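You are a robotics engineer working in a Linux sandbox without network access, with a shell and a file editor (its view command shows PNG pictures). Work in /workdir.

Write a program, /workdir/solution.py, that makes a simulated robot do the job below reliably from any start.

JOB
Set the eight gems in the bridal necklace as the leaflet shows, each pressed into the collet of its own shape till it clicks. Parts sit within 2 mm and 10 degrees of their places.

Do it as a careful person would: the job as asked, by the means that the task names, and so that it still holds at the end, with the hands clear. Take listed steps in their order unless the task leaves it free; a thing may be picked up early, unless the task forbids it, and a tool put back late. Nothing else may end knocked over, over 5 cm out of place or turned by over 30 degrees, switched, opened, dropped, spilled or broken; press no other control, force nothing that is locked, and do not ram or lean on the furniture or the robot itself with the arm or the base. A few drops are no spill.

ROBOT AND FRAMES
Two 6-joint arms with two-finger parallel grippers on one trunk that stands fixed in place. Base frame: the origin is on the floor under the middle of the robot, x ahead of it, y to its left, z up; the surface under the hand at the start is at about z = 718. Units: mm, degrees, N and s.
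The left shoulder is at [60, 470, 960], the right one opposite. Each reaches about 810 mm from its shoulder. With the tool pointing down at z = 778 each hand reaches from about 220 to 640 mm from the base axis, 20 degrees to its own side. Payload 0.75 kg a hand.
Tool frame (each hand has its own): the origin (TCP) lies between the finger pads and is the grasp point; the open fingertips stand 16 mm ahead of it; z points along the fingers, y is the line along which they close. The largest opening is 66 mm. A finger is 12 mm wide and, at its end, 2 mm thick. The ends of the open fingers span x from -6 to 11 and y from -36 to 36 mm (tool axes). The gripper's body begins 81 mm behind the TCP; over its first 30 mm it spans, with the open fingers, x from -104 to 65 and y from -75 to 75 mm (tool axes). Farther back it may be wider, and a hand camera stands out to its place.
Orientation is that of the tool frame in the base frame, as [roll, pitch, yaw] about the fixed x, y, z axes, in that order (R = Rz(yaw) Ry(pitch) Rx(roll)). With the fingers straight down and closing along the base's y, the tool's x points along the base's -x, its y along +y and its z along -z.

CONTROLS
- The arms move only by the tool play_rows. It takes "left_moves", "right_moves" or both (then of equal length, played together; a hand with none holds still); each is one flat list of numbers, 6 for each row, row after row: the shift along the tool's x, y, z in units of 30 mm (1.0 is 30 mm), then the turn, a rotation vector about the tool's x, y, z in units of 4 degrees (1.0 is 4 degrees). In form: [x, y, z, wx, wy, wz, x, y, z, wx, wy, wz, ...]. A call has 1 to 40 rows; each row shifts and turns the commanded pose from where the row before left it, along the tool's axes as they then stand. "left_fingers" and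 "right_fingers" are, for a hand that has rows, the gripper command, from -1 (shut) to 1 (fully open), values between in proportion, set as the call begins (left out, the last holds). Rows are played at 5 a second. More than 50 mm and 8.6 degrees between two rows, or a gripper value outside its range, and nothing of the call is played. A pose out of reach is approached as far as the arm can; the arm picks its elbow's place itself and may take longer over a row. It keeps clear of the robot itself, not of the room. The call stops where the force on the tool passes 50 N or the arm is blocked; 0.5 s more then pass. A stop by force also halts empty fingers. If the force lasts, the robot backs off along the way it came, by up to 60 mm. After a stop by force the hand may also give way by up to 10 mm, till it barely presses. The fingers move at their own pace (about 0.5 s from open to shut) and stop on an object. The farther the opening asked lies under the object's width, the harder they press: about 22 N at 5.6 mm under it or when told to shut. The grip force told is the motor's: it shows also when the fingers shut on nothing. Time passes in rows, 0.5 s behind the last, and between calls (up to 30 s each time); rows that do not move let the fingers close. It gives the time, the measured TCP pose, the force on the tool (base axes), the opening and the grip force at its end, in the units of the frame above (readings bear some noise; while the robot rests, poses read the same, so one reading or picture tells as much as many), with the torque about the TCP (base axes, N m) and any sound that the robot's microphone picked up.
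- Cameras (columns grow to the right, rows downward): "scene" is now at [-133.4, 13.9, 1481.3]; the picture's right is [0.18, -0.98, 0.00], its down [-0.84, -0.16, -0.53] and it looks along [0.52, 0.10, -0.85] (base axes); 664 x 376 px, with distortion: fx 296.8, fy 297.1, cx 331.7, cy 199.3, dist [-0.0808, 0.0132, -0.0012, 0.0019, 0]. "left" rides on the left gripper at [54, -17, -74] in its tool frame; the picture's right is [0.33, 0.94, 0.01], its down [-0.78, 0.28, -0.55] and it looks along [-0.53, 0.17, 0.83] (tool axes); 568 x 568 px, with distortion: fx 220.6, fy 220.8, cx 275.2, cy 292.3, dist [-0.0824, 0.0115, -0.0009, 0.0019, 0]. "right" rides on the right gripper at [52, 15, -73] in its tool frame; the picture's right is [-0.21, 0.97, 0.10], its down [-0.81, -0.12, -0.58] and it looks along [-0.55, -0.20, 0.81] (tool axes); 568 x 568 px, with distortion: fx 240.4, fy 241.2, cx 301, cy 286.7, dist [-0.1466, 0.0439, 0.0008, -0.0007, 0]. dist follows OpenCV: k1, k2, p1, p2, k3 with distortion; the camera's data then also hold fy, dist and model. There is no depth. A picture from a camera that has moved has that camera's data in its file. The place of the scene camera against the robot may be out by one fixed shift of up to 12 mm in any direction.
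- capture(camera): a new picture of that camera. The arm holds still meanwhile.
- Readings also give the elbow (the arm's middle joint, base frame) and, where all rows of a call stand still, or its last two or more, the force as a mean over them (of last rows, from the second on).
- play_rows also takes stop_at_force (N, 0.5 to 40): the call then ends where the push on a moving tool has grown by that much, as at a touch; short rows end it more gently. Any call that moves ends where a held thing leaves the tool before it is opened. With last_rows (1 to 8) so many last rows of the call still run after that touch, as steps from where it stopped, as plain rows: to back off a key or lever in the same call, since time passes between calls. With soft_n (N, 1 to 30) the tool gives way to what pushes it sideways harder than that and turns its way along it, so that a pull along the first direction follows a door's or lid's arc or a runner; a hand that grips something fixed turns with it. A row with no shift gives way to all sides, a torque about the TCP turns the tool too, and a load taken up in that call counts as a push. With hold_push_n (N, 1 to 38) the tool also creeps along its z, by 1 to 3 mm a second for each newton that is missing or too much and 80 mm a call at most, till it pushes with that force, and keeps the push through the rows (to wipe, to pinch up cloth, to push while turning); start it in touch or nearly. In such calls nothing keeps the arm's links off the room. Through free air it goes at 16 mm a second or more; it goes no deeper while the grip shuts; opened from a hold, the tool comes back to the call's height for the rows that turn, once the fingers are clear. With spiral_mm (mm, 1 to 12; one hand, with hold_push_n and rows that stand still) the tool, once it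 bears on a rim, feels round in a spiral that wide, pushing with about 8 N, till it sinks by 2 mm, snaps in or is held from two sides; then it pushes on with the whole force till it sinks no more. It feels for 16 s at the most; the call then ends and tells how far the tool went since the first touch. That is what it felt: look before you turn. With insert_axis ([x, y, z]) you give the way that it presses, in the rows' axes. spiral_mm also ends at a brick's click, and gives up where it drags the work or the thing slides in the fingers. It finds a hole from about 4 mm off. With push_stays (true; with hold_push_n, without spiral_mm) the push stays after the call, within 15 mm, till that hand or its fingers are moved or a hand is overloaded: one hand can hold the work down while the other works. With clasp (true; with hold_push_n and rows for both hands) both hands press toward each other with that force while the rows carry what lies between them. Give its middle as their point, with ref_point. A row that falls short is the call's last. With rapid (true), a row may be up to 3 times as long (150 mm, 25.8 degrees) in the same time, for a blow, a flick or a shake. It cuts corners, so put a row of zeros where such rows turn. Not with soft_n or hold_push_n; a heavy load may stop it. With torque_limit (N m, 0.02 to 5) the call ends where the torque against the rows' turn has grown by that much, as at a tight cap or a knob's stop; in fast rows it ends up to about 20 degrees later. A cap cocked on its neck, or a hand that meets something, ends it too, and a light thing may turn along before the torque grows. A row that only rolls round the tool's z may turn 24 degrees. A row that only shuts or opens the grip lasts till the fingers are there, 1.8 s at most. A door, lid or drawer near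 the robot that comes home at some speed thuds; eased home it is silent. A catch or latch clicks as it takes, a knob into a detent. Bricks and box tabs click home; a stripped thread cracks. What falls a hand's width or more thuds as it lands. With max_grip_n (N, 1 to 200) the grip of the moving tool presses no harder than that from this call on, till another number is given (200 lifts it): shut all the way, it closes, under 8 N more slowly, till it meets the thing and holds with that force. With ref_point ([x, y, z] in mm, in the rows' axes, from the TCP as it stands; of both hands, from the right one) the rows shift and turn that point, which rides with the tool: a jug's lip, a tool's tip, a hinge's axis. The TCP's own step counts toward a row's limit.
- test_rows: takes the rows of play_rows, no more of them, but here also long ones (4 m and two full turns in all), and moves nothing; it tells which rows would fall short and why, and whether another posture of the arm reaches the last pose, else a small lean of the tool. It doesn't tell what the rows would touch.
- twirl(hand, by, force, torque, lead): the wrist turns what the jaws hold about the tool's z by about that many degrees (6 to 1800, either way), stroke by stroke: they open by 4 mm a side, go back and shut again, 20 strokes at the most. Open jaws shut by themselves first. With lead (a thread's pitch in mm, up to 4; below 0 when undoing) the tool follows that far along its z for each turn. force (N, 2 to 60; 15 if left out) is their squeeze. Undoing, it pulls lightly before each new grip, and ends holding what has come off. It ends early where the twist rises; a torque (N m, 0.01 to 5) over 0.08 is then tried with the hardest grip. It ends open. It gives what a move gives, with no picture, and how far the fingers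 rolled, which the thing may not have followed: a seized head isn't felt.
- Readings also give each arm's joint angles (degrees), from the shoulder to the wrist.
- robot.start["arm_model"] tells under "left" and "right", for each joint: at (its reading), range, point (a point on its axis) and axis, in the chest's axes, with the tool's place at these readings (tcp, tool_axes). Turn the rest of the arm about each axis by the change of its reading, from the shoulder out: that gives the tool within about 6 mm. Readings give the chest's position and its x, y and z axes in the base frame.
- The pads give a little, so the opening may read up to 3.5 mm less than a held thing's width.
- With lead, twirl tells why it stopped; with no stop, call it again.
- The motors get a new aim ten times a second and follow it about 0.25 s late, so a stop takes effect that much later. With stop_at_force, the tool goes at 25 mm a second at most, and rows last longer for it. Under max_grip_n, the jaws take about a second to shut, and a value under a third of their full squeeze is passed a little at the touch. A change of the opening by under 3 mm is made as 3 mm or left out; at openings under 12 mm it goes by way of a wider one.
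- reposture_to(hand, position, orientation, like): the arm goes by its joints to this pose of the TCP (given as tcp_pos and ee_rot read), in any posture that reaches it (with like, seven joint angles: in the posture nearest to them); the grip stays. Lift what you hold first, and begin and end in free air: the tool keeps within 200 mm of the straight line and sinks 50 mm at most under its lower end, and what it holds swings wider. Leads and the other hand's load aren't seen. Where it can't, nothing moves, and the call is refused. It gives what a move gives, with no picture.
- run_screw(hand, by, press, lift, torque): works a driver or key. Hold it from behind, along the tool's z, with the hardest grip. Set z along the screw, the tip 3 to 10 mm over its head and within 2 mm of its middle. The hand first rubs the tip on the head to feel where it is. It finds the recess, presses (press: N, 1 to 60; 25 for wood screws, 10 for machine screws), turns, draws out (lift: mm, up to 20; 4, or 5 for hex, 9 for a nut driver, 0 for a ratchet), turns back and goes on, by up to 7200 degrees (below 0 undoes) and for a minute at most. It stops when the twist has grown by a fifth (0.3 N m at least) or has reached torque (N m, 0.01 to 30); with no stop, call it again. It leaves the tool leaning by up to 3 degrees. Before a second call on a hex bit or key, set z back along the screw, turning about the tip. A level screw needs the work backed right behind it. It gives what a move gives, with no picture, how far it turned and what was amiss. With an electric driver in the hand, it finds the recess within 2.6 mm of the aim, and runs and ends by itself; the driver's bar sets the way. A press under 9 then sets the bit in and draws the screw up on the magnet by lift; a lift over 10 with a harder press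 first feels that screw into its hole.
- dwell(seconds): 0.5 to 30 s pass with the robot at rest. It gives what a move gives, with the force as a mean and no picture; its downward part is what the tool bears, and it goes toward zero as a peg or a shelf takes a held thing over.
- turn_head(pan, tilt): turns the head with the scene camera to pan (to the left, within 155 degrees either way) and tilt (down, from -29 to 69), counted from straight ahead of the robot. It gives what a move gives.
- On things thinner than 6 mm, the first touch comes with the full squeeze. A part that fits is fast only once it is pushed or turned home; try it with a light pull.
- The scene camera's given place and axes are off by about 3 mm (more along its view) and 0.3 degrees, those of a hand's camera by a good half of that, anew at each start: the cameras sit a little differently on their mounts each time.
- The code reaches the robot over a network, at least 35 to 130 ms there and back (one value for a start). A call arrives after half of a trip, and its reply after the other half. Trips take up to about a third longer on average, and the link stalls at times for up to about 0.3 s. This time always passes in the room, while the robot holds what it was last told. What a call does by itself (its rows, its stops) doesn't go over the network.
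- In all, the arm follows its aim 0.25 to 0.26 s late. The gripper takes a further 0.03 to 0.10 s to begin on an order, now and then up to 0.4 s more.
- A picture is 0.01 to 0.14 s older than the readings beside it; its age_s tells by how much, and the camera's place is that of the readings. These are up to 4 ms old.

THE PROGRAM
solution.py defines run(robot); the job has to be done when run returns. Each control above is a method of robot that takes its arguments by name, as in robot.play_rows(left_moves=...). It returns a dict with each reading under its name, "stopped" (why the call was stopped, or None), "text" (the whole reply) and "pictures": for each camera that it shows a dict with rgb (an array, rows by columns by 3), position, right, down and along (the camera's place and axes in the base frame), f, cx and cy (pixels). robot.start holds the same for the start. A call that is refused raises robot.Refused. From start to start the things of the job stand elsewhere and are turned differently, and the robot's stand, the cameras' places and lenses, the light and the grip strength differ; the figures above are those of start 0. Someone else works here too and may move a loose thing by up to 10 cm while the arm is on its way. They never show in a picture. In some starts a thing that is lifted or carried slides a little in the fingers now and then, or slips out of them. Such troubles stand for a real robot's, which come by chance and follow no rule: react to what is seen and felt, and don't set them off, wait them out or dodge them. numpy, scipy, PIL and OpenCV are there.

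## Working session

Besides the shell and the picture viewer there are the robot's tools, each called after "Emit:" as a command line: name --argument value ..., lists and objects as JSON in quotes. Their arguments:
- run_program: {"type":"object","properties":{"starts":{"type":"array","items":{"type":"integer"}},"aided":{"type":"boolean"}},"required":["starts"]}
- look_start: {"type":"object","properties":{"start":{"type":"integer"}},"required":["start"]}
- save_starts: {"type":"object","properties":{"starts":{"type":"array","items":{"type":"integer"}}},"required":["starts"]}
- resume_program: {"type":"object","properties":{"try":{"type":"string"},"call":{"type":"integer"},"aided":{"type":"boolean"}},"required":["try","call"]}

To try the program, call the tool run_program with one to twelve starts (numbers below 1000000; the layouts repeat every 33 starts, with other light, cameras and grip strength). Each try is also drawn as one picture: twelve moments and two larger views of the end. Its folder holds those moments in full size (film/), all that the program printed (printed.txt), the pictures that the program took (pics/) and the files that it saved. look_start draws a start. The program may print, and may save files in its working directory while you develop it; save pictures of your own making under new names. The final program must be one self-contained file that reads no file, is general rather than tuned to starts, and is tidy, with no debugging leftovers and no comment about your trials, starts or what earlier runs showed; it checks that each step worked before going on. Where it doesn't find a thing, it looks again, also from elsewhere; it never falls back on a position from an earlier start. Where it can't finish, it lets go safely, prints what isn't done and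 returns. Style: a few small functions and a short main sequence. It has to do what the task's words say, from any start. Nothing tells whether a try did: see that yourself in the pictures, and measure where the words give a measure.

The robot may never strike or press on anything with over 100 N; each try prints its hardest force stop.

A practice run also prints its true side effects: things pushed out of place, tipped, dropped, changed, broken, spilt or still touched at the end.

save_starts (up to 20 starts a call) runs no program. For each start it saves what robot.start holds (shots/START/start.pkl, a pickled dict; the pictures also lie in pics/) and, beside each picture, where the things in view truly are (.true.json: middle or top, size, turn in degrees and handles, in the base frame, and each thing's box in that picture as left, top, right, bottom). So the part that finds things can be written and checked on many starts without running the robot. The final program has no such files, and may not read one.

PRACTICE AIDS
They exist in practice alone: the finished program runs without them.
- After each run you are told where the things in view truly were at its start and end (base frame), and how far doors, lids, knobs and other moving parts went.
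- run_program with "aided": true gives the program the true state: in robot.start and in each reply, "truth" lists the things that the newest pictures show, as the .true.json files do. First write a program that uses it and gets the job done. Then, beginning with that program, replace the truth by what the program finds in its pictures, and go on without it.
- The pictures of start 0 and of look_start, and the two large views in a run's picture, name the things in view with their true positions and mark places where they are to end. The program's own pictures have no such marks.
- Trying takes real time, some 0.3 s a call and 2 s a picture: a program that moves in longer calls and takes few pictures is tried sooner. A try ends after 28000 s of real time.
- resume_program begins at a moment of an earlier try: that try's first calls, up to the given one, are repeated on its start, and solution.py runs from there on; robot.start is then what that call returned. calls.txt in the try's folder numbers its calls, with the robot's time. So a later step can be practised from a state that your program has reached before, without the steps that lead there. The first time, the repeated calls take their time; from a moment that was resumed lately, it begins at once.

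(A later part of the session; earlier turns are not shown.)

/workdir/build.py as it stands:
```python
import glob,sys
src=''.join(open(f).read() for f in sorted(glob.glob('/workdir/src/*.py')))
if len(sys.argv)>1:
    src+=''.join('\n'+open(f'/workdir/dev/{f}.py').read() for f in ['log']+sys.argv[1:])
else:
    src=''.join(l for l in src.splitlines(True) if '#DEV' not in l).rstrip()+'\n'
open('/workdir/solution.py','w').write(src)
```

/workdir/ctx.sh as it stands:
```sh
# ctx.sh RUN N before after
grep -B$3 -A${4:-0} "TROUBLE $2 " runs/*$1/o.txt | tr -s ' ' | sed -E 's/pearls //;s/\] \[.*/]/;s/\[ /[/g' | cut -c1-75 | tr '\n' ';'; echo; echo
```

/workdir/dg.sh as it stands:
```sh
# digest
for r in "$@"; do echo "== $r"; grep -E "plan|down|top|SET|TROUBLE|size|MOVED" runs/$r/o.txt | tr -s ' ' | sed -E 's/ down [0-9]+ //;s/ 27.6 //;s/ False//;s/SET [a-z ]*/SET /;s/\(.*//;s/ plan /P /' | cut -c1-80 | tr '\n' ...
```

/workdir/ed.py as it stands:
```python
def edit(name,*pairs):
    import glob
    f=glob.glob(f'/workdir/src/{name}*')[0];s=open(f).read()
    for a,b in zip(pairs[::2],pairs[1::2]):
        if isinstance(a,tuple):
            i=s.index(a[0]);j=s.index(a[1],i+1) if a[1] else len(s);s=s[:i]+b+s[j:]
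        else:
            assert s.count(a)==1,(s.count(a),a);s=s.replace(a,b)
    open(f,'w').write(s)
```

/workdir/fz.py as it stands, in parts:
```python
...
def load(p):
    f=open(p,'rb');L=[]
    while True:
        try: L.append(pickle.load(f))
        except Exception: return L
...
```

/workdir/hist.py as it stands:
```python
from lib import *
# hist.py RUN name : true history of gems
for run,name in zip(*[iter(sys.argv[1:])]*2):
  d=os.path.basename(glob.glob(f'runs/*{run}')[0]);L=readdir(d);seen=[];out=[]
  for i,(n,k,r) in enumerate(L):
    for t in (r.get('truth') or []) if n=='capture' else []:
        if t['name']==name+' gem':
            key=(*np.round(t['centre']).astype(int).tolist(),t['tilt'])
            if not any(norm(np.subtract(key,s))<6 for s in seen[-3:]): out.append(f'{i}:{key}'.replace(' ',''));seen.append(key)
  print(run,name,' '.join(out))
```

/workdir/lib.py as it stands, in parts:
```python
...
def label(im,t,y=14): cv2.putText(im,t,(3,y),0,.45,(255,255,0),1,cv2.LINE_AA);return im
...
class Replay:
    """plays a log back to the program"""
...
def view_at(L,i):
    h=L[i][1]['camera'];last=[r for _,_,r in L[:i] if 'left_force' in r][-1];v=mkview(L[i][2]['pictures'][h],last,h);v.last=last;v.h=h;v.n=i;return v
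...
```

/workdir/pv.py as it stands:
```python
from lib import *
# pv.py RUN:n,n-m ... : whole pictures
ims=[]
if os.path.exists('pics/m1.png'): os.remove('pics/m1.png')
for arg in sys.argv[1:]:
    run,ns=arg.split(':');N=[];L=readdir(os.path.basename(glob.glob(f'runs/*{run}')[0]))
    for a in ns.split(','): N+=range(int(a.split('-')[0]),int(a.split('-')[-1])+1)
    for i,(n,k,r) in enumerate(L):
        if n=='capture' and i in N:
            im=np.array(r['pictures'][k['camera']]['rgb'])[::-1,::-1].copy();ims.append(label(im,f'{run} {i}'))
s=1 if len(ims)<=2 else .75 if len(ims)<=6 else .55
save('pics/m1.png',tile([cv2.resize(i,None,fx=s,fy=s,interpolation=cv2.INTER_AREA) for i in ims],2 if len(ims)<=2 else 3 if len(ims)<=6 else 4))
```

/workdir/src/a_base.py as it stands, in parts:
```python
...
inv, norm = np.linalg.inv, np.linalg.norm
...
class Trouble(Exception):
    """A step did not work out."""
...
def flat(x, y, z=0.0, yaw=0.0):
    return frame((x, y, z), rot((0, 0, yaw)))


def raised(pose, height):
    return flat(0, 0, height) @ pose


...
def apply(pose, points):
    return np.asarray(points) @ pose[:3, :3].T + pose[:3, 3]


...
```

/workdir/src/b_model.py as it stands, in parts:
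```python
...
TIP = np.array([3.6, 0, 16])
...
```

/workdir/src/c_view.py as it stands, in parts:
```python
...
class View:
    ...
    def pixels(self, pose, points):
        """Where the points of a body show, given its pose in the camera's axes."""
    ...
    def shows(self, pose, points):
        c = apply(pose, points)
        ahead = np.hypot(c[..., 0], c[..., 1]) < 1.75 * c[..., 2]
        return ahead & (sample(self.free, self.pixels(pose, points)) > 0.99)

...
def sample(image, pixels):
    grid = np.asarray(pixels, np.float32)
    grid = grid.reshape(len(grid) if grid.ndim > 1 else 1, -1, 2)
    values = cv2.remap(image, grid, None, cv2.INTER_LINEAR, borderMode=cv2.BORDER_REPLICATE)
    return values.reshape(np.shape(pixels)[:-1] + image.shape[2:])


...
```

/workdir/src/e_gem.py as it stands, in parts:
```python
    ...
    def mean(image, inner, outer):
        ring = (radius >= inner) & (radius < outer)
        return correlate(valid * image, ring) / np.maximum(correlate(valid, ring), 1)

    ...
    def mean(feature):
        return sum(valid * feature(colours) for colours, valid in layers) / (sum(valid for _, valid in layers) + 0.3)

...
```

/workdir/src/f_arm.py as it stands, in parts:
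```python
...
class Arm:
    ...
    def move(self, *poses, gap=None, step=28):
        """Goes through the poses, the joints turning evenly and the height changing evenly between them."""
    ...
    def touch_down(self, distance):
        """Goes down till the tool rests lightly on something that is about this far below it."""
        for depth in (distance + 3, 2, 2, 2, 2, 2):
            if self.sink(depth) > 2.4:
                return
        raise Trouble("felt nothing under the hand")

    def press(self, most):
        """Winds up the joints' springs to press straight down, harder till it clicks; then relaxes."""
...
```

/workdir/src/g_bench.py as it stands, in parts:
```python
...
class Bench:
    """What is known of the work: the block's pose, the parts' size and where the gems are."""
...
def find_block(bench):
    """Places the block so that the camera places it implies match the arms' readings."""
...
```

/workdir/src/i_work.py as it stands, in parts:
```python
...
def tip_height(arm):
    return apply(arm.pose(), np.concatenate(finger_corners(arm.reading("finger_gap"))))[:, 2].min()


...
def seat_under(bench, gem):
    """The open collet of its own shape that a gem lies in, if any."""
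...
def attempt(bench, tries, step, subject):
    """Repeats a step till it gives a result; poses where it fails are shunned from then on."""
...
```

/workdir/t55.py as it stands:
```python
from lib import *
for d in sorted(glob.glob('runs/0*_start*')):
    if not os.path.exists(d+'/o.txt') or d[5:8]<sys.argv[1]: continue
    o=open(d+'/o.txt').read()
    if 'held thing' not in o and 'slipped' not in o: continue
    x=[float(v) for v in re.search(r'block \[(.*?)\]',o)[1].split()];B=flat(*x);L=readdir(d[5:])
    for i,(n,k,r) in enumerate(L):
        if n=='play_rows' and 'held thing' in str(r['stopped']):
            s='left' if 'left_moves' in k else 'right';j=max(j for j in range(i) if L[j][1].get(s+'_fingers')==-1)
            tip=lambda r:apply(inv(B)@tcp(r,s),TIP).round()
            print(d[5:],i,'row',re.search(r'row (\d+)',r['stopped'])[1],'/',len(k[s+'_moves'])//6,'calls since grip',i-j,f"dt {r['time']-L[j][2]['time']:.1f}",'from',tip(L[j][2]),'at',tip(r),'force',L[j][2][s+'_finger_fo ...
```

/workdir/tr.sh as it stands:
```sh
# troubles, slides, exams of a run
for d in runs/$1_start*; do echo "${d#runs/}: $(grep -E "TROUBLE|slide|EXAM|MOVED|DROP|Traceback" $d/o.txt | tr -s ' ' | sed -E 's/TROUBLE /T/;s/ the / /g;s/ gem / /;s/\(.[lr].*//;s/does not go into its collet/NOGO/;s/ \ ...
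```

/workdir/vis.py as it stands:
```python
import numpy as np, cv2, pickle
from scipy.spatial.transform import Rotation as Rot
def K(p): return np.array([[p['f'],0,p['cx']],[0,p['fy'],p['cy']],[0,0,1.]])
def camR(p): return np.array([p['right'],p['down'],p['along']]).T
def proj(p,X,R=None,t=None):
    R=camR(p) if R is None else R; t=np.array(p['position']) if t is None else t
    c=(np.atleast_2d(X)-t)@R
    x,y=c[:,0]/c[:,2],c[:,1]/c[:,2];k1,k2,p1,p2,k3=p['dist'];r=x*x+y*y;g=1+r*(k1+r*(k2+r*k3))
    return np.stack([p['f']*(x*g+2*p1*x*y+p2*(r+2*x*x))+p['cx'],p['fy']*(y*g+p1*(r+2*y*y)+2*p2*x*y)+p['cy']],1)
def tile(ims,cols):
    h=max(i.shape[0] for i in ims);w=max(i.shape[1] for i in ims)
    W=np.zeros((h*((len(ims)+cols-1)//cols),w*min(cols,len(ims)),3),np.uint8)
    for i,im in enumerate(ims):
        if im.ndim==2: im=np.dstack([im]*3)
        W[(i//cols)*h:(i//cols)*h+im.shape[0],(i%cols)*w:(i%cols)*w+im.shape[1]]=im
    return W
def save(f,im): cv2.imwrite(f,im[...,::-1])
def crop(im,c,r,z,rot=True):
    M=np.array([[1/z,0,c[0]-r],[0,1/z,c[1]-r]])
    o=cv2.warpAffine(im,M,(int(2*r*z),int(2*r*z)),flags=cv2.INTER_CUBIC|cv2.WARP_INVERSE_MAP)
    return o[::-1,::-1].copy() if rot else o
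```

```bash
cd /workdir && export OMP_NUM_THREADS=1; ./tr.sh 029 2>&1 | cut -c1-900; ls runs/029_start204 runs/029_start213; ./dg.sh 029_start210 | cut -c1-1500
```

```text
029_start204: T16 fingertips did not come down on velvet;T22 fingertips did not come down on velvet;T28 fingertips did not come down on velvet;T33 fingertips did not come down on velvet; BLOCK MOVED 137 [459.56 -3.67 705.41] -100;T153 drop NOGO;EXAM 160 drop 0 0.95;T215 drop NOGO;EXAM 222 drop 0 0.9;T278 drop NOGO;EXAM 284 drop 0 0.95;T336 drop NOGO;EXAM 342 drop 0 0.91; BLOCK MOVED 354 [472.29 -14.83 705.41] -101;T393 drop NOGO;EXAM 399 drop 0 0.96;T451 drop NOGO;EXAM 458 drop 0 0.88; BLOCK MOVED 506 [480.76 -26.45 705.41] -103;T517 drop NOGO;EXAM 523 drop 0 0.95;T696 square NOGO;EXAM 703 square 0 0.95;T756 square NOGO;EXAM 763 square 0 0.96;T850 small round is not where it was;EXAM 856 small round 0 0.91;T919 small round NOGO;EXAM 925 small round 0 0.87;T985 small round NOGO;EXAM 991 small round 0 0.89;
029_start206: T254 square NOGO;EXAM 262 square 0 0.96;T370 small round did not click;EXAM 377 small round 0 0.83;T442 small round did not click;EXAM 449 small round 0 0.75;
029_start207: 
029_start208: T132 round is not where it was;EXAM 138 round 0 0.89; slide inf 15.1 ;EXAM 215 square 0 0.94; slide 20.0 7.7 ;EXAM 232 square 0 0.98;
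029_start210: T16 fingertips did not come down on velvet;T22 fingertips did not come down on velvet;T28 fingertips did not come down on velvet;T33 fingertips did not come down on velvet;T147 fingers did not come down beside gem;EXAM 154 round 0 0.86;T161 fingers did not come down beside gem;EXAM 165 round 0 0.85;T171 fingers did not come down beside gem;EXAM 178 round 0 0.91;T185 fingers did not come down beside gem;EXAM 189 round 0 0.85;T193 round is not where it was;EXAM 197 round 0 0.9;T204 fingers did not come down beside gem;EXAM 208 round 0 0.8;T215 fingers did not come down beside gem;EXAM 222 round 0 0.84;T229 fingers did not come down beside gem;EXAM 233 round 0 0.8;T239 fingers did not come down beside gem;EXAM 243 round 0 0.84;T250 fingers did not come down beside gem;EXAM 257 round 0 0.6;T264 fingers did not come down beside gem;EXAM 271 round 0 0.74;T275 round is not where i
029_start211: T358 small round NOGO;EXAM 365 small round 0 0.81;
029_start213: T16 fingertips did not come down on velvet;T22 fingertips did not come down on velvet;T27 fingertips did not come down on velvet;T32 fingertips did not come down on velvet; BLOCK MOVED 45 [457.02 89.26 707.6 ] -107;T94 oval NOGO;EXAM 102 oval 0 0.95;T151 oval NOGO;EXAM 158 oval 0 0.95;T203 oval NOGO;EXAM 210 oval 0 0.96; BLOCK MOVED 222 [468.31 75.16 707.6 ] -108;T260 oval NOGO;EXAM 267 oval 0 0.96;T319 oval NOGO;EXAM 326 oval 0 0.95;T376 oval NOGO;EXAM 383 oval 0 1.0;T421 oval NOGO;EXAM 429 oval 0 0.96; BLOCK MOVED 441 [480.06 59.05 707.6 ] -106;T485 oval NOGO;EXAM 493 oval 0 0.97;T506 oval was not between fingers; BLOCK MOVED 508 [504. 42.59 707.6 ] -105;EXAM 567 oval 0 0.95;T630 oval NOGO;EXAM 637 oval 0 0.97; BLOCK MOVED 649 [511.91 30.67 707.6 ] -106;T688 oval NOGO;EXAM 695 oval 0 0.92;T731 oval NOGO;EXAM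 738 oval 0 0.97; BLOCK MOVED 750 [520.71 13.79 707.6 ] -106; BLO
029_start214: T147 round NOGO;EXAM 155 round 0 0.94;T197 round is not where it was;EXAM 204 round 0 0.41;T204 round is not what lies there;T293 square NOGO;EXAM 300 square 0 0.95;
029_start216: T120 drop NOGO;EXAM 126 drop 0 0.87;T283 square NOGO;EXAM 290 square 0 0.99;
029_start217: 
029_start218: 
029_start219: T211 round NOGO;EXAM 218 round 0 0.94; BLOCK MOVED 256 [412.36 58.94 707.1 ] -102; BLOCK MOVED 265 [396.97 68.45 707.1 ] -102;
runs/029_start204:
fits.pkl
log.pkl
looks.pkl
o.txt
pics
printed.txt
shots.pkl
solution.py

runs/029_start213:
fits.pkl
log.pkl
looks.pkl
o.txt
pics
printed.txt
shots.pkl
solution.py
== 029_start210
size left 1.011 0.949 [-9. 12.7 21.8];TROUBLE 16 the fingertips did not come down on the velvet;size left 1.011 0.947 [-8.6 12.5 21.2];TROUBLE 22 the fingertips did not come down on the velvet;size left 1.011 0.946 [-6.5 11.9 17.2];TROUBLE 28 the fingertips did not come down on the velvet;size left 1.011 0.948 [-8.5 12.3 19.2];TROUBLE 33 the fingertips did not come down on the velvet;size right 1.011 0.967 [-8.7 -9.3 17.3];P oval 2.8 left 90 28 0 ;ov l[-1. -2. 7.5] 1 True;SET 87 175.7;P drop 0.6 right 0 0 0 ;dr r[ 0.5 -0.4 0.8] 0 True;SET 112 221.4;P round 0.7 right 15 0 180 ;ro r[-0.2 0. 1.1] 0 True;SET 138 264.3;P round 6.4 left 15 -28 150 ;P round 5.6 left 15 -21 0 ;TROUBLE 147 the fingers did not come down beside the gem;P round 7.1 left 15 34 210 ;TROUBLE 161 the fingers did not come down beside the gem;P round 8.6 left 0 -28 180 ;TROUBLE 171 the fingers did not come down beside the gem;P round 8.5 left 15 34 180 ;TROUBLE 185 the fingers did not come down beside the gem;P round 8.7 left 15 -33 180 ;TROUBLE 193 the round gem is not where it was;P round 8.6 left 15 -21 300 ;TROUBLE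 204 the fingers did not come down beside the gem;P round 10.1 left 0 -21 30 ;TROUBLE 215 the fingers did not come down beside the gem;P round 7.7 left 0 28 210 ;TROUBLE 229 the fingers did not come down beside the gem;P round 8.5 left 15 -28 90 ;TROUBLE 239 the fingers did not come down beside the gem;P round 7.5 left 15 20 210 ;TROUBLE 250 the fingers did not come down beside the gem;P round 9.
```

```bash
cd /workdir && export OMP_NUM_THREADS=1; for d in runs/029_start*; do echo "${d#runs/029_start} $(grep -E "^mount|^size|^block" $d/o.txt | tr -s ' ' | sed -E 's/^(mount) (.)[a-z]* (\[[^]]*\] [0-9.]*) .*/M\2 \3/;s/^size (.)[a-z]* \S+ (\S+) .*/\1\2/;s/^block \[[^]]*\] (.....)\S* (.).*/B \1 \2/' | tr '\n' ' ')"; done; tail -3 runs/029_start204/o.txt runs/029_start213/o.txt | cut -c1-100; cat runs/029_start204/printed.txt runs/029_start213/printed.txt; du -sh runs/029_start204 runs; df -h /workdir | tail -1; python pv.py 029_start210:3,14,16 029_start204:3,16 029_start213:16
```

```text
204 B 1.018 4 Ml [-0.84 -1.88 -2.27] 0.38 Mr [ 2.6 -3.65 -1.49] 0.39 l0.957 l0.956 l0.956 l0.956 r0.981 
206 B 1.007 4 Ml [-0.29 -0.54 0.28] 0.51 Mr [ 2.18 -0.88 -0.75] 0.48 l1.003 r1.014 
207 B 0.954 4 Ml [-0.77 -1.89 -0.93] 0.53 Mr [ 2.63 0.87 -4.54] 0.45 l0.967 r0.969 
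208 B 1.082 4 Ml [-1.21 0.38 1.47] 0.41 Mr [-1.25 -0.07 0.68] 0.49 l1.057 r1.063 
210 B 1.010 4 Ml [-0.6 -0.7 2.64] 0.46 Mr [ 1.54 0.02 -1.58] 0.48 l0.949 l0.947 l0.946 l0.948 r0.967 
211 B 1.047 4 Ml [ 1.75 -1.69 2.03] 0.45 Mr [ 3.68 0.15 -3.55] 0.51 l1.049 r1.042 
213 B 1.038 4 Ml [-0.28 -0.14 -1.33] 0.44 Mr [ 4.28 -0.9 -0.46] 0.47 l0.972 l0.971 l0.973 l0.974 r0.984 
214 B 1.066 4 Ml [-0.13 -1.31 0.59] 0.45 Mr [ 0.03 0.62 -1.2 ] 0.5 l1.051 r1.04 
216 B 0.995 4 Ml [ 0.84 -1.18 -1.09] 0.55 Mr [ 2.28 1.08 -5.61] 0.44 l1.003 r0.988 
217 B 1.049 4 Ml [ 0.35 -2.92 -0.6 ] 0.49 Mr [ 3.46 0.45 -1.57] 0.42 l1.016 r1.021 
218 B 0.916 4 Ml [-0.9 -1.76 0.65] 0.55 Mr [ 2.13 -0.55 0.07] 0.48 l0.931 r0.923 
219 B 0.949 4 Ml [ 1.74 -2.49 -1.68] 0.54 Mr [ 0.31 -1.86 -1.45] 0.42 l0.926 r0.924 
449M	runs/029_start204
16G	runs
/dev/vda        252G   19G   63G  24% /tail: option used in invalid context -- 3
```

View /workdir/pics/m1.png

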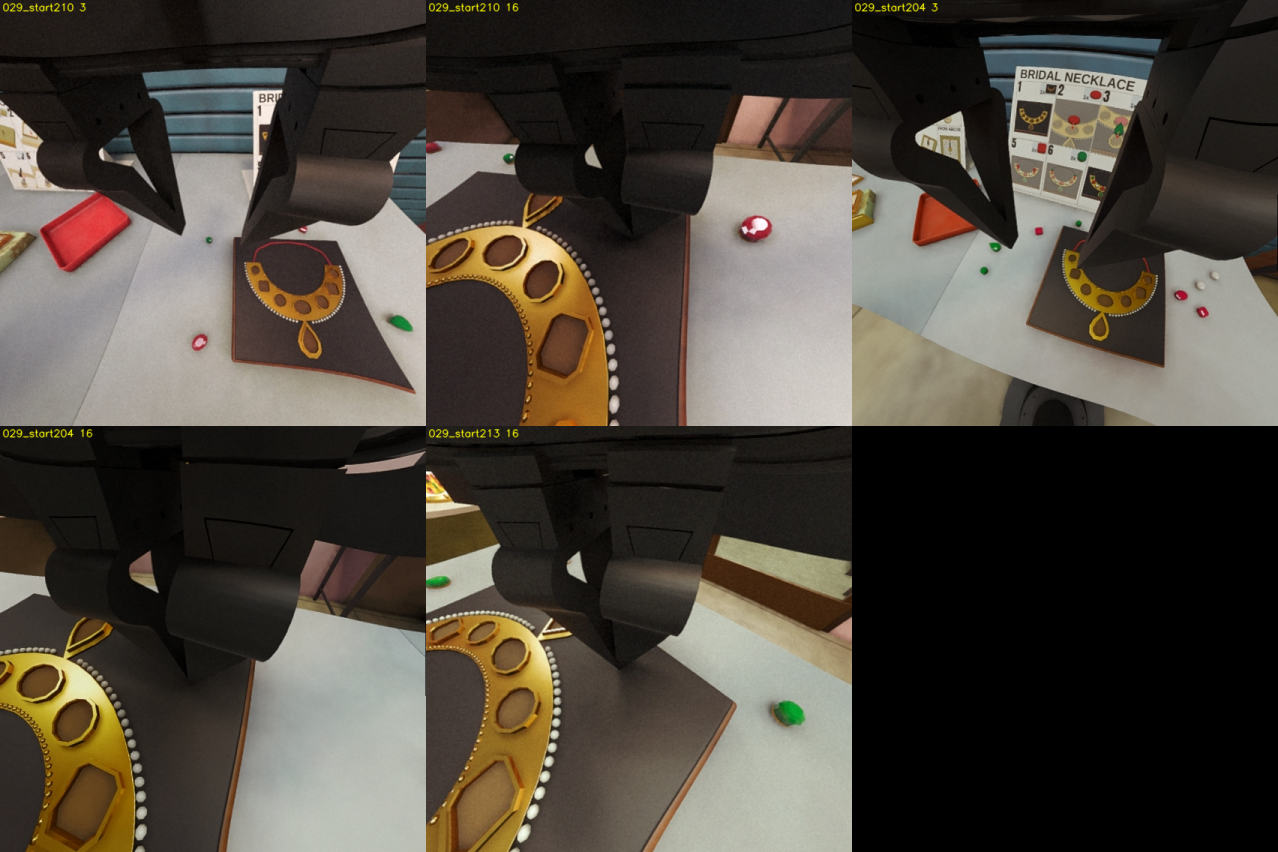

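```bash
cd /workdir && export OMP_NUM_THREADS=1; for s in 204 213; do tail -n 3 runs/029_start$s/o.txt | cut -c1-100; ls -la runs/029_start$s/log.pkl; done; ls -la runs/028_start0/log.pkl; ./ctx.sh 029_start206 370 16;  ./ctx.sh 029_start206 442 12; grep -E "plan small|push|top|down|SET" runs/029_start206/o.txt | tail -n 22 | tr -s ' ' | cut -c1-70 | tr '\n' ';'; echo; grep -B6 -A12 "MOVED 256" runs/029_start219/o.txt | grep -v settle | tr -s ' '| cut -c1-90
```

```text
      settle [ 0.51 -0.01 -0.39]
    grip -1.1 30.9
    held 1039 0.56 [-0.15 -0.29] -1.1 [-2.47  0.61 18.61]
-rw-r--r-- 1 agent agent 284856809 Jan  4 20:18 runs/029_start204/log.pkl
  gem small round 0 [351. 311. 708.] [0.65 0.68 0.97 1.  ]
  MAP 967 [('sm', 0, 644, 159), ('sq', 0, 572, 300), ('sm', 0, 351, 311)]
    look 970 left pearls 0.50 ag 0.88 True [5.6 8.7 2.9] [ 0.   0.1 -0.8]
-rw-r--r-- 1 agent agent 283414220 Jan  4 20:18 runs/029_start213/log.pkl
-rw-r--r-- 1 agent agent 361260183 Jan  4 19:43 runs/028_start0/log.pkl
 settle [0.76 -0.02 -1.04]; settle [-0.66 0.19 0.45]; settle [-1.52 -0.97 -3.73]; settle [-0.61 -1.74 -3.03]; settle [2.06 2.43 3.01]; settle [0.85 0.03 1.35]; look 358 right 0.67 ag 0.65 False [0. 0. 0.]; down 358 sm r 27.6 [0.5 -0.4 2. ] 0 False; look 362 right 1.00 ag 0.74 True [-0.3 -0.1 -0. ]; settle [1.41 -0.33 -1.23]; settle [-0.24 0.47 0.14]; top 0.3; push 7 [-5.6 -3.5 15.5]; push 14 [-3.9 -2.8 20.3]; push 21 [-13.8 -8.2 27.4]; push 28 [10.1 3.7 37.9];TROUBLE 370 the small round gem did not click;

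 settle [-0.46 0.02 -0.43]; look 429 left 0.69 ag 0.99 True [0.7 -0.3 -0.3]; down 429 sm l 27.6 [-0.7 0.4 0.7] 0 False; look 433 left 0.72 ag 0.98 True [-0.3 -0.2 -0.2]; settle [0.35 1.78 -0.08]; settle [0.36 0.52 -1.03]; top 0.5; push 7 [-13.5 8.5 11.4]; push 14 [-11.7 7.8 18. ]; push 21 [0.9 1.4 22. ]; push 28 [-3.8 4.4 30.6]; push 34 [-2.4 3.4 35.8];TROUBLE 442 the small round gem did not click;

 push 34 [-2.4 3.4 35.8] [588.78 50.19 787.12] False; plan small round 15.9 left 15 28 0 (-92, -62, 26, 270); down 466 sm l 26 [-0.8 0.2 -0.1] 0 False; plan small round 6.9 left 15 34 330 (-80.55, 31.75, 27.6, 270); down 492 sm l 27.6 [-0.5 0. 1.2] 0 False; top -0.1; push 7 [-12.8 7.3 10.6] [587.88 50.07 789.77] False; push 14 [ 1.5 0.1 16.3] [588.11 49.68 789.17] False; push 21 [11.8 -6. 21.8] [588.84 49.57 788.12] False; push 28 [ 0.1 1.3 28.9] [588.87 49.6 787.74] False; push 35 [ 1.1 0.9 33.7] [588.34 49.93 787.05] True;SET small round 510 953.7; plan small round 14.2 left 15 28 270 (-60, -80, 26, 270); plan small round 14.4 left 15 28 30 (-60, -80, 26, 270); down 534 sm l 26 [-1. -0.1 0.2] 0 False; plan small round 7.8 right 15 -28 270 (80.55, 31.75, 27.6, 180); down 563 sm r 27.6 [ 1. -0.1 2. ] 0 False; top 0.2; push 7 [-8.4 -4.6 14.4] [ 616.66 -115.59 793.81] False; push 14 [-4.3 -3.2 20.6] [ 616.87 -115.51 793.53] False; push 21 [-1.6 -0.7 27.4] [ 616.68 -115.62 792.94] True;SET small round 574 1079.1;
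 top 0.2
 push 7 [-7.1 9.5 16.2] [375.81 39.28 760.49] True
SET round 252 475.3
 plan square 1.3 left 0 -7 90 (66.3, 1.95, 27.6, 180)
 look 254 left pearls 0.46 ag 0.66 False [0. 0. 0.] [ 0. 0. -0.]
 found 254 0.91 0.94 [3.96 3.46 0.71] -2.1
 BLOCK MOVED 256 [412.36 58.94 707.1 ] -102
 look 256 left pearls 0.57 ag 0.69 True [ 0.1 -0.2 4.4] [ 0.2 0.2 -0. ]
 found 256 0.97 0.90 [-0.35 -3.58 0.06] 0.7
 touch -5.3 [-12.7 3.9 27.7]
 found 260 0.95 0.89 [0.49 4.31 0.03] 0.1
 grip -0.8 26.0
 held 263 0.97 [ 0.71 -1.44] -0.1 [ 4.66 0.03 21.11]
 BLOCK MOVED 265 [396.97 68.45 707.1 ] -102
 look 265 left pearls 0.94 ag 0.89 True [-0.6 -0.4 0.4] [ 0.3 -0.5 0. ]
```

```bash
cd /workdir && export OMP_NUM_THREADS=1; cat > e.py <<'E'
from ed import edit
edit('i_', '''    arm.move(raised(pose, 6))
    arm.touch_down(tip_height(arm) - apply(pose, TIP)[2])
''','''    arm.move(raised(pose, 10))
    arm.touch_down(tip_height(arm) - apply(pose, TIP)[2] - 4)
''',
 'if abs(ratio - 1) > 0.06:','if abs(ratio * bench.size - 1) > 0.14:',
 '''    ratios = [attempt(bench, 4, touch_velvet, arm) or 1 for arm in bench.arms]
''','''    ratios = [attempt(bench, 6, touch_velvet, arm) for arm in bench.arms]
    if not any(ratios):
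        raise Trouble("the size of the parts could not be measured")
    ratios = [ratio or other for ratio, other in zip(ratios, ratios[::-1])]
''',
 '''    if tip_height(arm) < top[2] + 2.2:
        arm.press(37)''','''    if -5 < tip_height(arm) - top[2] < 2.2:
        arm.press(43)''',
 'if gem.pressed or not seat_under(bench, gem):','if (gem.pressed and not arm.clicked) or not seat_under(bench, gem):')
edit('f_','(distance + 3, 2, 2, 2, 2, 2):','[distance + 3] + [2] * 7:')
edit('g_','''        return np.ravel([apply(flat(*x[:4]), x[4] * inv(seen)[:3, 3]) - view.place[:3, 3] for view, seen in found])
''','''        errors = [apply(flat(*x[:4]), x[4] * inv(seen)[:3, 3]) - view.place[:3, 3] for view, seen in found]
        return np.append(errors, 400 * (x[4] - 1))
''')
E
python e.py; grep -h "^block\|^size" runs/0{19,20,21,22,23,24,25,26,29}*/o.txt | tr -s ' ' | sed -E 's/^size (.)[a-z]* \S+ (\S+) .*/\2/;s/^block \[[^]]*\] (.....)\S* (.).*/B \1/' | tr '\n' ' ' | python -c "
import sys,numpy as np
R=[[float(x) for x in r.split()] for r in sys.stdin.read().split('B')[1:]]
A=np.array([(r[0],(r[1]+r[-1])/2,r[1]-r[-1]) for r in R if len(r)>2]);print(len(A),A.min(0),A.max(0));d=A[:,0]-A[:,1];print(d.mean(),d.std(),d.min(),d.max(),np.polyfit(A[:,0]-1,A[:,1]-1,1),A[:,2].std())"
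cat > t58.py <<'E'
from lib import *
import lib
lib.note=lambda *a: a[0]=='block' and print(a[1],round(a[2],3))
for d in ['029_start204','029_start213','029_start218','029_start208']:
    def skip(bench,arm,*a):
        r=arm.robot
        while r.L[r.n+1][0]!='capture': r.n+=1
        arm.reply=r.L[r.n][2]
    lib.overlook=skip;B=Bench(Replay(d));find_block(B)
E
python t58.py
```

```text
46 [ 0.916  0.912 -0.026] [1.082 1.06  0.015]
0.006239130434782609 0.020932017064160136 -0.023499999999999965 0.06000000000000005 [ 0.86142157 -0.00545586] 0.012317016062670815
[460.65  36.05 710.28 -89.35] 1.004
[ 440.39   91.02  717.82 -105.57] 1.007
[400.04 -53.03 711.65 -97.49] 0.979
[496.6  -41.09 738.96 -77.59] 1.015
```

```bash
cd /workdir && export OMP_NUM_THREADS=1; cat > e.py <<'E'
from ed import edit
edit('g_','''        errors = [apply(flat(*x[:4]), x[4] * inv(seen)[:3, 3]) - view.place[:3, 3] for view, seen in found]
        return np.append(errors, 400 * (x[4] - 1))
''','''        return np.ravel([apply(flat(*x[:4]), x[4] * inv(seen)[:3, 3]) - view.place[:3, 3] for view, seen in found])
''')
E
python e.py; python build.py none; rm -rf runs/00* runs/01[0-8]*; du -sh runs
```

```text
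14G	runs
```

Emit:
run_program --starts '[204,210,213,220,221,222,223,224]' --aided true

```text
start 204: the program ran to its end; ended at 753 s after 413 calls; force stops 0; side effects: none; picture: runs/030_start204/film.png
truly, at the start (base frame, mm): oval gem middle [486.0, -128.0, 719.0], turned -82.0 degrees; drop gem middle [472.0, 305.0, 719.0], turned -7.0 degrees; round gem middle [556.0, -225.0, 719.0], turned 37.0 degrees; round gem middle [521.0, -180.0, 719.0], turned 99.0 degrees; square gem middle [462.0, -177.0, 719.0], turned -147.0 degrees; square gem middle [546.0, 221.0, 719.0], turned 117.0 degrees; small round gem middle [411.0, 297.0, 719.0], turned 159.0 degrees; small round gem middle [599.0, 133.0, 719.0], turned 167.0 degrees; necklace setting block middle [459.0, 43.0, 728.0], turned -90.0 degrees; leaflet middle [753.0, 149.0, 855.0], turned -92.0 degrees; scrap tray middle [524.0, 484.0, 726.0], turned -140.0 degrees
truly, at the end (base frame, mm): oval gem middle [429.0, 43.0, 747.0], turned -89.0 degrees; drop gem middle [384.0, 42.0, 747.0], turned -90.0 degrees; round gem middle [439.0, 82.0, 747.0], turned 150.0 degrees; round gem middle [439.0, 4.0, 747.0], turned 123.0 degrees; square gem middle [462.0, -24.0, 747.0], turned 178.0 degrees; square gem middle [462.0, 109.0, 747.0], turned -89.0 degrees; small round gem middle [492.0, -38.0, 747.0], turned -150.0 degrees; scrap tray middle [524.0, 484.0, 726.0], turned -140.0 degrees
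All eight gems are set.

start 210: the program ran to its end; ended at 681 s after 378 calls; force stops 0; side effects: none; picture: runs/030_start210/film.png
truly, at the start (base frame, mm): oval gem middle [322.0, 145.0, 716.0], turned -48.0 degrees; drop gem middle [405.0, -195.0, 716.0], turned 7.0 degrees; round gem middle [560.0, 77.0, 716.0], turned 53.0 degrees; round gem middle [380.0, -266.0, 716.0], turned 152.0 degrees; square gem middle [290.0, -359.0, 716.0], turned 61.0 degrees; square gem middle [579.0, -64.0, 716.0], turned -116.0 degrees; small round gem middle [515.0, 168.0, 716.0], turned -139.0 degrees; small round gem middle [287.0, -167.0, 716.0], turned -74.0 degrees; necklace setting block middle [428.0, -21.0, 726.0], turned -85.0 degrees; leaflet middle [760.0, -115.0, 840.0], turned -76.0 degrees; scrap tray middle [494.0, 508.0, 725.0], turned -116.0 degrees
truly, at the end (base frame, mm): oval gem middle [398.0, -25.0, 744.0], turned 97.0 degrees; drop gem middle [355.0, -30.0, 744.0], turned -85.0 degrees; round gem middle [403.0, 14.0, 744.0], turned -172.0 degrees; round gem middle [412.0, -61.0, 744.0], turned -85.0 degrees; square gem middle [423.0, 43.0, 744.0], turned -83.0 degrees; square gem middle [437.0, -85.0, 744.0], turned -83.0 degrees; small round gem middle [450.0, 60.0, 744.0], turned -111.0 degrees; scrap tray middle [494.0, 508.0, 725.0], turned -116.0 degrees; stained dial middle [361.0, 716.0, 750.0], turned -85.0 degrees; onyx clock case middle [354.0, 715.0, 744.0], turned -85.0 degrees
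All eight gems are set.

start 213: the program ran to its end; ended at 807 s after 451 calls; force stops 0; side effects: none; picture: runs/030_start213/film.png
truly, at the start (base frame, mm): oval gem middle [300.0, -86.0, 728.0], turned -43.0 degrees; drop gem middle [396.0, -160.0, 728.0], turned -122.0 degrees; round gem middle [256.0, -25.0, 728.0], turned -143.0 degrees; square gem middle [239.0, -229.0, 728.0], turned 52.0 degrees; square gem middle [562.0, 269.0, 728.0], turned 134.0 degrees; small round gem middle [345.0, 272.0, 728.0], turned -143.0 degrees; small round gem middle [610.0, 143.0, 728.0], turned 126.0 degrees; necklace setting block middle [438.0, 91.0, 738.0], turned -104.0 degrees; leaflet middle [736.0, -59.0, 858.0], turned -92.0 degrees
truly, at the end (base frame, mm): oval gem middle [404.0, 92.0, 756.0], turned -103.0 degrees; drop gem middle [361.0, 103.0, 756.0], turned -104.0 degrees; round gem middle [422.0, 128.0, 756.0], turned -14.0 degrees; round gem middle [404.0, 53.0, 756.0], turned -105.0 degrees; square gem middle [451.0, 148.0, 756.0], turned 166.0 degrees; square gem middle [420.0, 21.0, 756.0], turned 167.0 degrees; small round gem middle [445.0, 0.0, 756.0], turned 15.0 degrees; small round gem middle [483.0, 155.0, 756.0], turned 76.0 degrees; necklace setting block middle [434.0, 85.0, 738.0], turned -104.0 degrees
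All eight gems are set.

start 220: the program ran to its end; ended at 716 s after 407 calls; force stops 0; side effects: none; picture: runs/030_start220/film.png
truly, at the start (base frame, mm): oval gem middle [358.0, 110.0, 728.0], turned -14.0 degrees; drop gem middle [459.0, 136.0, 728.0], turned -80.0 degrees; round gem middle [428.0, 80.0, 728.0], turned 173.0 degrees; round gem middle [307.0, -372.0, 728.0], turned 97.0 degrees; square gem middle [414.0, -289.0, 728.0], turned -121.0 degrees; square gem middle [458.0, -279.0, 728.0], turned -42.0 degrees; small round gem middle [561.0, -71.0, 728.0], turned 114.0 degrees; small round gem middle [481.0, 86.0, 728.0], turned 89.0 degrees; necklace setting block middle [394.0, -94.0, 738.0], turned -104.0 degrees; leaflet middle [718.0, -277.0, 863.0], turned -105.0 degrees; scrap tray middle [546.0, 364.0, 735.0], turned -144.0 degrees
truly, at the end (base frame, mm): oval gem middle [361.0, -88.0, 758.0], turned -103.0 degrees; drop gem middle [315.0, -77.0, 758.0], turned -104.0 degrees; round gem middle [362.0, -131.0, 758.0], turned -163.0 degrees; round gem middle [381.0, -50.0, 758.0], turned 78.0 degrees; square gem middle [412.0, -28.0, 758.0], turned 167.0 degrees; square gem middle [379.0, -164.0, 758.0], turned 77.0 degrees; small round gem middle [406.0, -186.0, 758.0], turned -43.0 degrees; small round gem middle [446.0, -20.0, 758.0], turned 46.0 degrees; necklace setting block middle [393.0, -96.0, 738.0], turned -103.0 degrees; scrap tray middle [546.0, 364.0, 735.0], turned -144.0 degrees
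All eight gems are set.

start 221: the program ran to its end; ended at 656 s after 363 calls; force stops 0; side effects: none; picture: runs/030_start221/film.png
truly, at the start (base frame, mm): oval gem middle [500.0, 362.0, 732.0], turned -162.0 degrees; drop gem middle [313.0, 314.0, 732.0], turned 41.0 degrees; round gem middle [553.0, 209.0, 732.0], turned -125.0 degrees; round gem middle [390.0, -232.0, 732.0], turned -128.0 degrees; square gem middle [545.0, -91.0, 732.0], turned 28.0 degrees; square gem middle [357.0, -134.0, 732.0], turned -142.0 degrees; small round gem middle [500.0, 232.0, 732.0], turned 33.0 degrees; necklace setting block middle [391.0, 112.0, 742.0], turned -75.0 degrees; scrap tray middle [376.0, 639.0, 740.0], turned -135.0 degrees; leaflet middle [737.0, 86.0, 860.0], turned -88.0 degrees
truly, at the end (base frame, mm): oval gem middle [361.0, 107.0, 761.0], turned -74.0 degrees; drop gem middle [317.0, 96.0, 761.0], turned -74.0 degrees; round gem middle [360.0, 148.0, 761.0], turned 73.0 degrees; round gem middle [381.0, 72.0, 761.0], turned 136.0 degrees; square gem middle [411.0, 52.0, 761.0], turned 104.0 degrees; square gem middle [375.0, 181.0, 761.0], turned 105.0 degrees; small round gem middle [400.0, 203.0, 761.0], turned -45.0 degrees; small round gem middle [444.0, 46.0, 761.0], turned 91.0 degrees; necklace setting block middle [391.0, 116.0, 742.0], turned -75.0 degrees; scrap tray middle [376.0, 639.0, 740.0], turned -135.0 degrees
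All eight gems are set.

start 222: the program ran to its end; ended at 684 s after 393 calls; force stops 0; side effects: none; picture: runs/030_start222/film.png
truly, at the start (base frame, mm): oval gem middle [553.0, -328.0, 722.0], turned 173.0 degrees; drop gem middle [501.0, -288.0, 722.0], turned 32.0 degrees; round gem middle [404.0, 62.0, 722.0], turned 150.0 degrees; round gem middle [445.0, 127.0, 722.0], turned 144.0 degrees; square gem middle [321.0, 140.0, 722.0], turned -178.0 degrees; square gem middle [497.0, 76.0, 722.0], turned 153.0 degrees; small round gem middle [322.0, -300.0, 722.0], turned 81.0 degrees; small round gem middle [403.0, -363.0, 722.0], turned 162.0 degrees; necklace setting block middle [451.0, -108.0, 732.0], turned -79.0 degrees; scrap tray middle [479.0, 332.0, 729.0], turned -130.0 degrees
truly, at the end (base frame, mm): oval gem middle [428.0, -127.0, 751.0], turned 101.0 degrees; drop gem middle [384.0, -137.0, 751.0], turned -79.0 degrees; round gem middle [446.0, -164.0, 751.0], turned -141.0 degrees; round gem middle [430.0, -87.0, 751.0], turned 71.0 degrees; square gem middle [447.0, -55.0, 751.0], turned -78.0 degrees; square gem middle [474.0, -186.0, 751.0], turned -78.0 degrees; small round gem middle [507.0, -195.0, 751.0], turned 67.0 degrees; small round gem middle [474.0, -35.0, 751.0], turned -110.0 degrees; stained dial middle [290.0, 569.0, 754.0], turned -92.0 degrees; onyx clock case middle [284.0, 569.0, 749.0], turned -92.0 degrees; scrap tray middle [479.0, 332.0, 729.0], turned -130.0 degrees; necklace setting block middle [459.0, -121.0, 732.0], turned -78.0 degrees
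All eight gems are set.

start 223: the program ran to its end; ended at 804 s after 440 calls; force stops 0; side effects: none; picture: runs/030_start223/film.png
truly, at the start (base frame, mm): oval gem middle [472.0, -145.0, 719.0], turned 171.0 degrees; drop gem middle [476.0, 185.0, 719.0], turned 171.0 degrees; round gem middle [462.0, -223.0, 719.0], turned -99.0 degrees; round gem middle [552.0, 300.0, 719.0], turned -80.0 degrees; square gem middle [304.0, -181.0, 719.0], turned -170.0 degrees; square gem middle [353.0, -271.0, 719.0], turned 72.0 degrees; small round gem middle [433.0, 249.0, 719.0], turned 87.0 degrees; small round gem middle [415.0, 370.0, 719.0], turned 91.0 degrees; necklace setting block middle [425.0, 19.0, 728.0], turned -90.0 degrees; leaflet middle [751.0, 35.0, 855.0], turned -95.0 degrees
truly, at the end (base frame, mm): oval gem middle [395.0, 17.0, 745.0], turned 91.0 degrees; drop gem middle [352.0, 16.0, 745.0], turned -87.0 degrees; round gem middle [404.0, -20.0, 745.0], turned -29.0 degrees; round gem middle [403.0, 54.0, 745.0], turned 1.0 degrees; square gem middle [427.0, -46.0, 745.0], turned -179.0 degrees; square gem middle [425.0, 80.0, 745.0], turned -90.0 degrees; small round gem middle [453.0, 95.0, 745.0], turned -120.0 degrees; small round gem middle [456.0, -59.0, 745.0], turned 30.0 degrees; scrap tray middle [565.0, 514.0, 727.0], turned -131.0 degrees
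All eight gems are set.

start 224: the program ran to its end; ended at 848 s after 476 calls; force stops 0; side effects: none; picture: runs/030_start224/film.png
truly, at the start (base frame, mm): oval gem middle [588.0, -205.0, 721.0], turned -77.0 degrees; drop gem middle [550.0, 157.0, 721.0], turned -131.0 degrees; round gem middle [426.0, 105.0, 721.0], turned 90.0 degrees; round gem middle [640.0, 247.0, 721.0], turned 0.0 degrees; square gem middle [333.0, -266.0, 721.0], turned 83.0 degrees; square gem middle [509.0, 181.0, 721.0], turned -148.0 degrees; small round gem middle [484.0, -262.0, 721.0], turned -83.0 degrees; small round gem middle [411.0, -257.0, 721.0], turned 60.0 degrees; necklace setting block middle [518.0, -27.0, 731.0], turned -122.0 degrees
truly, at the end (base frame, mm): oval gem middle [490.0, -7.0, 751.0], turned -124.0 degrees; drop gem middle [450.0, 18.0, 751.0], turned -122.0 degrees; round gem middle [521.0, 23.0, 751.0], turned -2.0 degrees; round gem middle [477.0, -47.0, 751.0], turned -34.0 degrees; square gem middle [557.0, 34.0, 751.0], turned -122.0 degrees; square gem middle [482.0, -85.0, 751.0], turned 58.0 degrees; small round gem middle [501.0, -115.0, 751.0], turned -61.0 degrees; small round gem middle [592.0, 30.0, 751.0], turned -63.0 degrees
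All eight gems are set.
```

```bash
cd /workdir && export OMP_NUM_THREADS=1; ./tr.sh 030 | cut -c1-500; python hist.py 030_start204 "small round" 030_start210 "small round" | sed -E 's/.*(.{130})$/\1/'; ls runs/030_start204/film; python t55.py 030 | cut -c1-150;python t55.py 029 | cut -c1-150
```

```text
030_start204: T44 oval is not where it was;EXAM 52 oval 0 0.3;T52 oval is not what lies there;T317 small round is not where it was;EXAM 324 small round 0 0.99;
030_start210: T43 oval is not where it was;EXAM 49 oval 0 0.35;T49 oval is not what lies there;T148 round is not where it was;EXAM 152 round 0 0.83;T212 round NOGO;EXAM 219 round 0 0.94;
030_start213: EXAM 134 round 0 0.91;T172 round NOGO;EXAM 179 round 0 0.94;
030_start220: T204 round NOGO;EXAM 210 round 0 0.88;
030_start221: EXAM 162 round 0 0.85;T196 square is not where it was;EXAM 203 square 0 0.36;T203 square is not what lies there;
030_start222: T115 drop NOGO;EXAM 121 drop 0 0.87;T261 square NOGO;EXAM 268 square 0 0.95;
030_start223: T76 oval NOGO;EXAM 83 oval 0 0.97;T314 square NOGO;EXAM 321 square 0 0.93;
030_start224: T143 drop NOGO;EXAM 149 drop 0 0.93;EXAM 220 round 0 0.98;
125,770,1) 344:(490,125,759,0) 351:(411,297,719,0) 351:(493,124,750,0) 391:(487,-29,763,2) 395:(491,-37,759,0) 400:(491,-37,748,0)
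,59,756,1) 348:(449,59,744,0) 348:(287,-167,716,0) 364:(463,-101,766,1) 367:(465,-95,756,0) 375:(449,59,744,0) 375:(465,-96,744,0)
00_0s.png
01_32s.png
02_65s.png
03_110s.png
04_145s.png
05_189s.png
06_255s.png
07_319s.png
08_400s.png
09_497s.png
10_616s.png
11_753s.png
```

View /workdir/runs/030_start204/film.png

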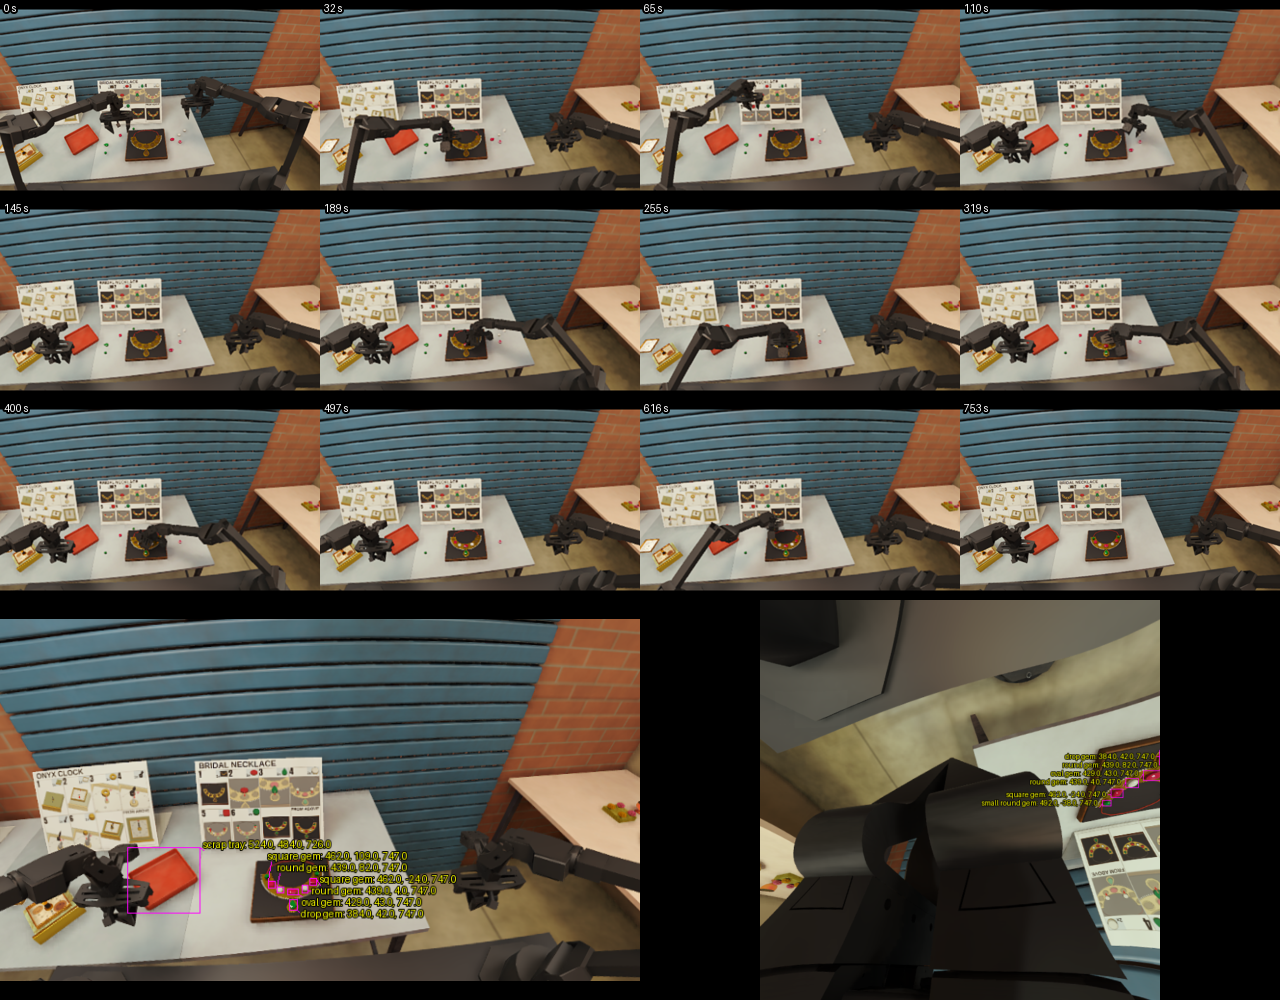

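```bash
cd /workdir && export OMP_NUM_THREADS=1; ls shots | tr '\n' ' '; ls shots/5/pics; python - <<'E'
from lib import *
import json
t=json.load(open('shots/5/pics/000_scene.true.json'));print([x for x in (t if isinstance(t,list) else t['things']) if 'leaf' in x['name']])
print(sorted({int(d.split('start')[1])%33 for d in glob.glob('runs/*')}), len(glob.glob('runs/*')))
from PIL import Image
print(Image.open('runs/030_start204/film/11_753s.png').size)
E
```

```text
0 1 10 11 12 13 14 15 16 17 18 19 2 20 21 22 23 24 25 26 27 28 29 3 30 31 32 33 34 35 4 5 6 66 67 68 7 8 9 000_left.json
000_left.png
000_left.true.json
000_right.json
000_right.png
000_right.true.json
000_scene.json
000_scene.png
000_scene.true.json
[{'name': 'leaflet', 'centre': [727.0, -80.0, 865.0], 'size': [442.0, 203.0, 279.0], 'yaw': -90.0, 'tilt': 0, 'foot_top_z': [726.0, 1005.0], 'box': [369, 111, 464, 218]}]
[0, 1, 2, 3, 4, 5, 6, 7, 8, 9, 10, 11, 12, 13, 14, 15, 16, 17, 18, 19, 20, 21, 22, 23, 24, 25, 26, 31] 64
(640, 400)
```

```bash
cd /workdir && export OMP_NUM_THREADS=1; cat > leaf.py <<'E'
from lib import *
ims=[];done=set()
for d in sorted(glob.glob('runs/*'))[::-1]:
    s=int(d.split('start')[1])
    if s%33 in done or not os.path.exists(d+'/log.pkl'): continue
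    f=open(d+'/log.pkl','rb');L=[pickle.load(f) for _ in range(45)]
    T=[t for n,k,r in L for t in r.get('truth') or [] if t['name']=='leaflet' and abs(t['centre'][1])<330]
    if not T: continue
    t=T[0];w,dp,h=t['size'];P=flat(*t['centre'],t['yaw']);u,v=np.meshgrid(np.linspace(-.52,.52,250),np.linspace(.5,-.3,125))
    pts=apply(P,np.stack([u*w,(v-.5)*dp/2,v*h],-1));best=None
    for i,(n,k,r) in enumerate(L):
        if n=='capture':
            V=view_at(L,i);ok=V.shows(inv(V.read),pts).mean();px=V.pixels(inv(V.read),pts);sc=ok**8*cv2.contourArea(np.float32(px[[0,0,-1,-1],[0,-1,-1,0]]))
            if best is None or sc>best[0]: best=sc,sample(np.array(r['pictures'][k['camera']]['rgb']),px)
    done.add(s%33);ims.append(label(np.uint8(best[1]).copy(),str(s)))
print(sorted(done));save('pics/m1.png',tile(ims,5))
E
python leaf.py
```

```text
[0, 1, 2, 3, 4, 5, 6, 7, 8, 9, 10, 11, 12, 13, 14, 15, 16, 18, 19, 20, 21, 22, 23, 24, 25, 26, 31]
```

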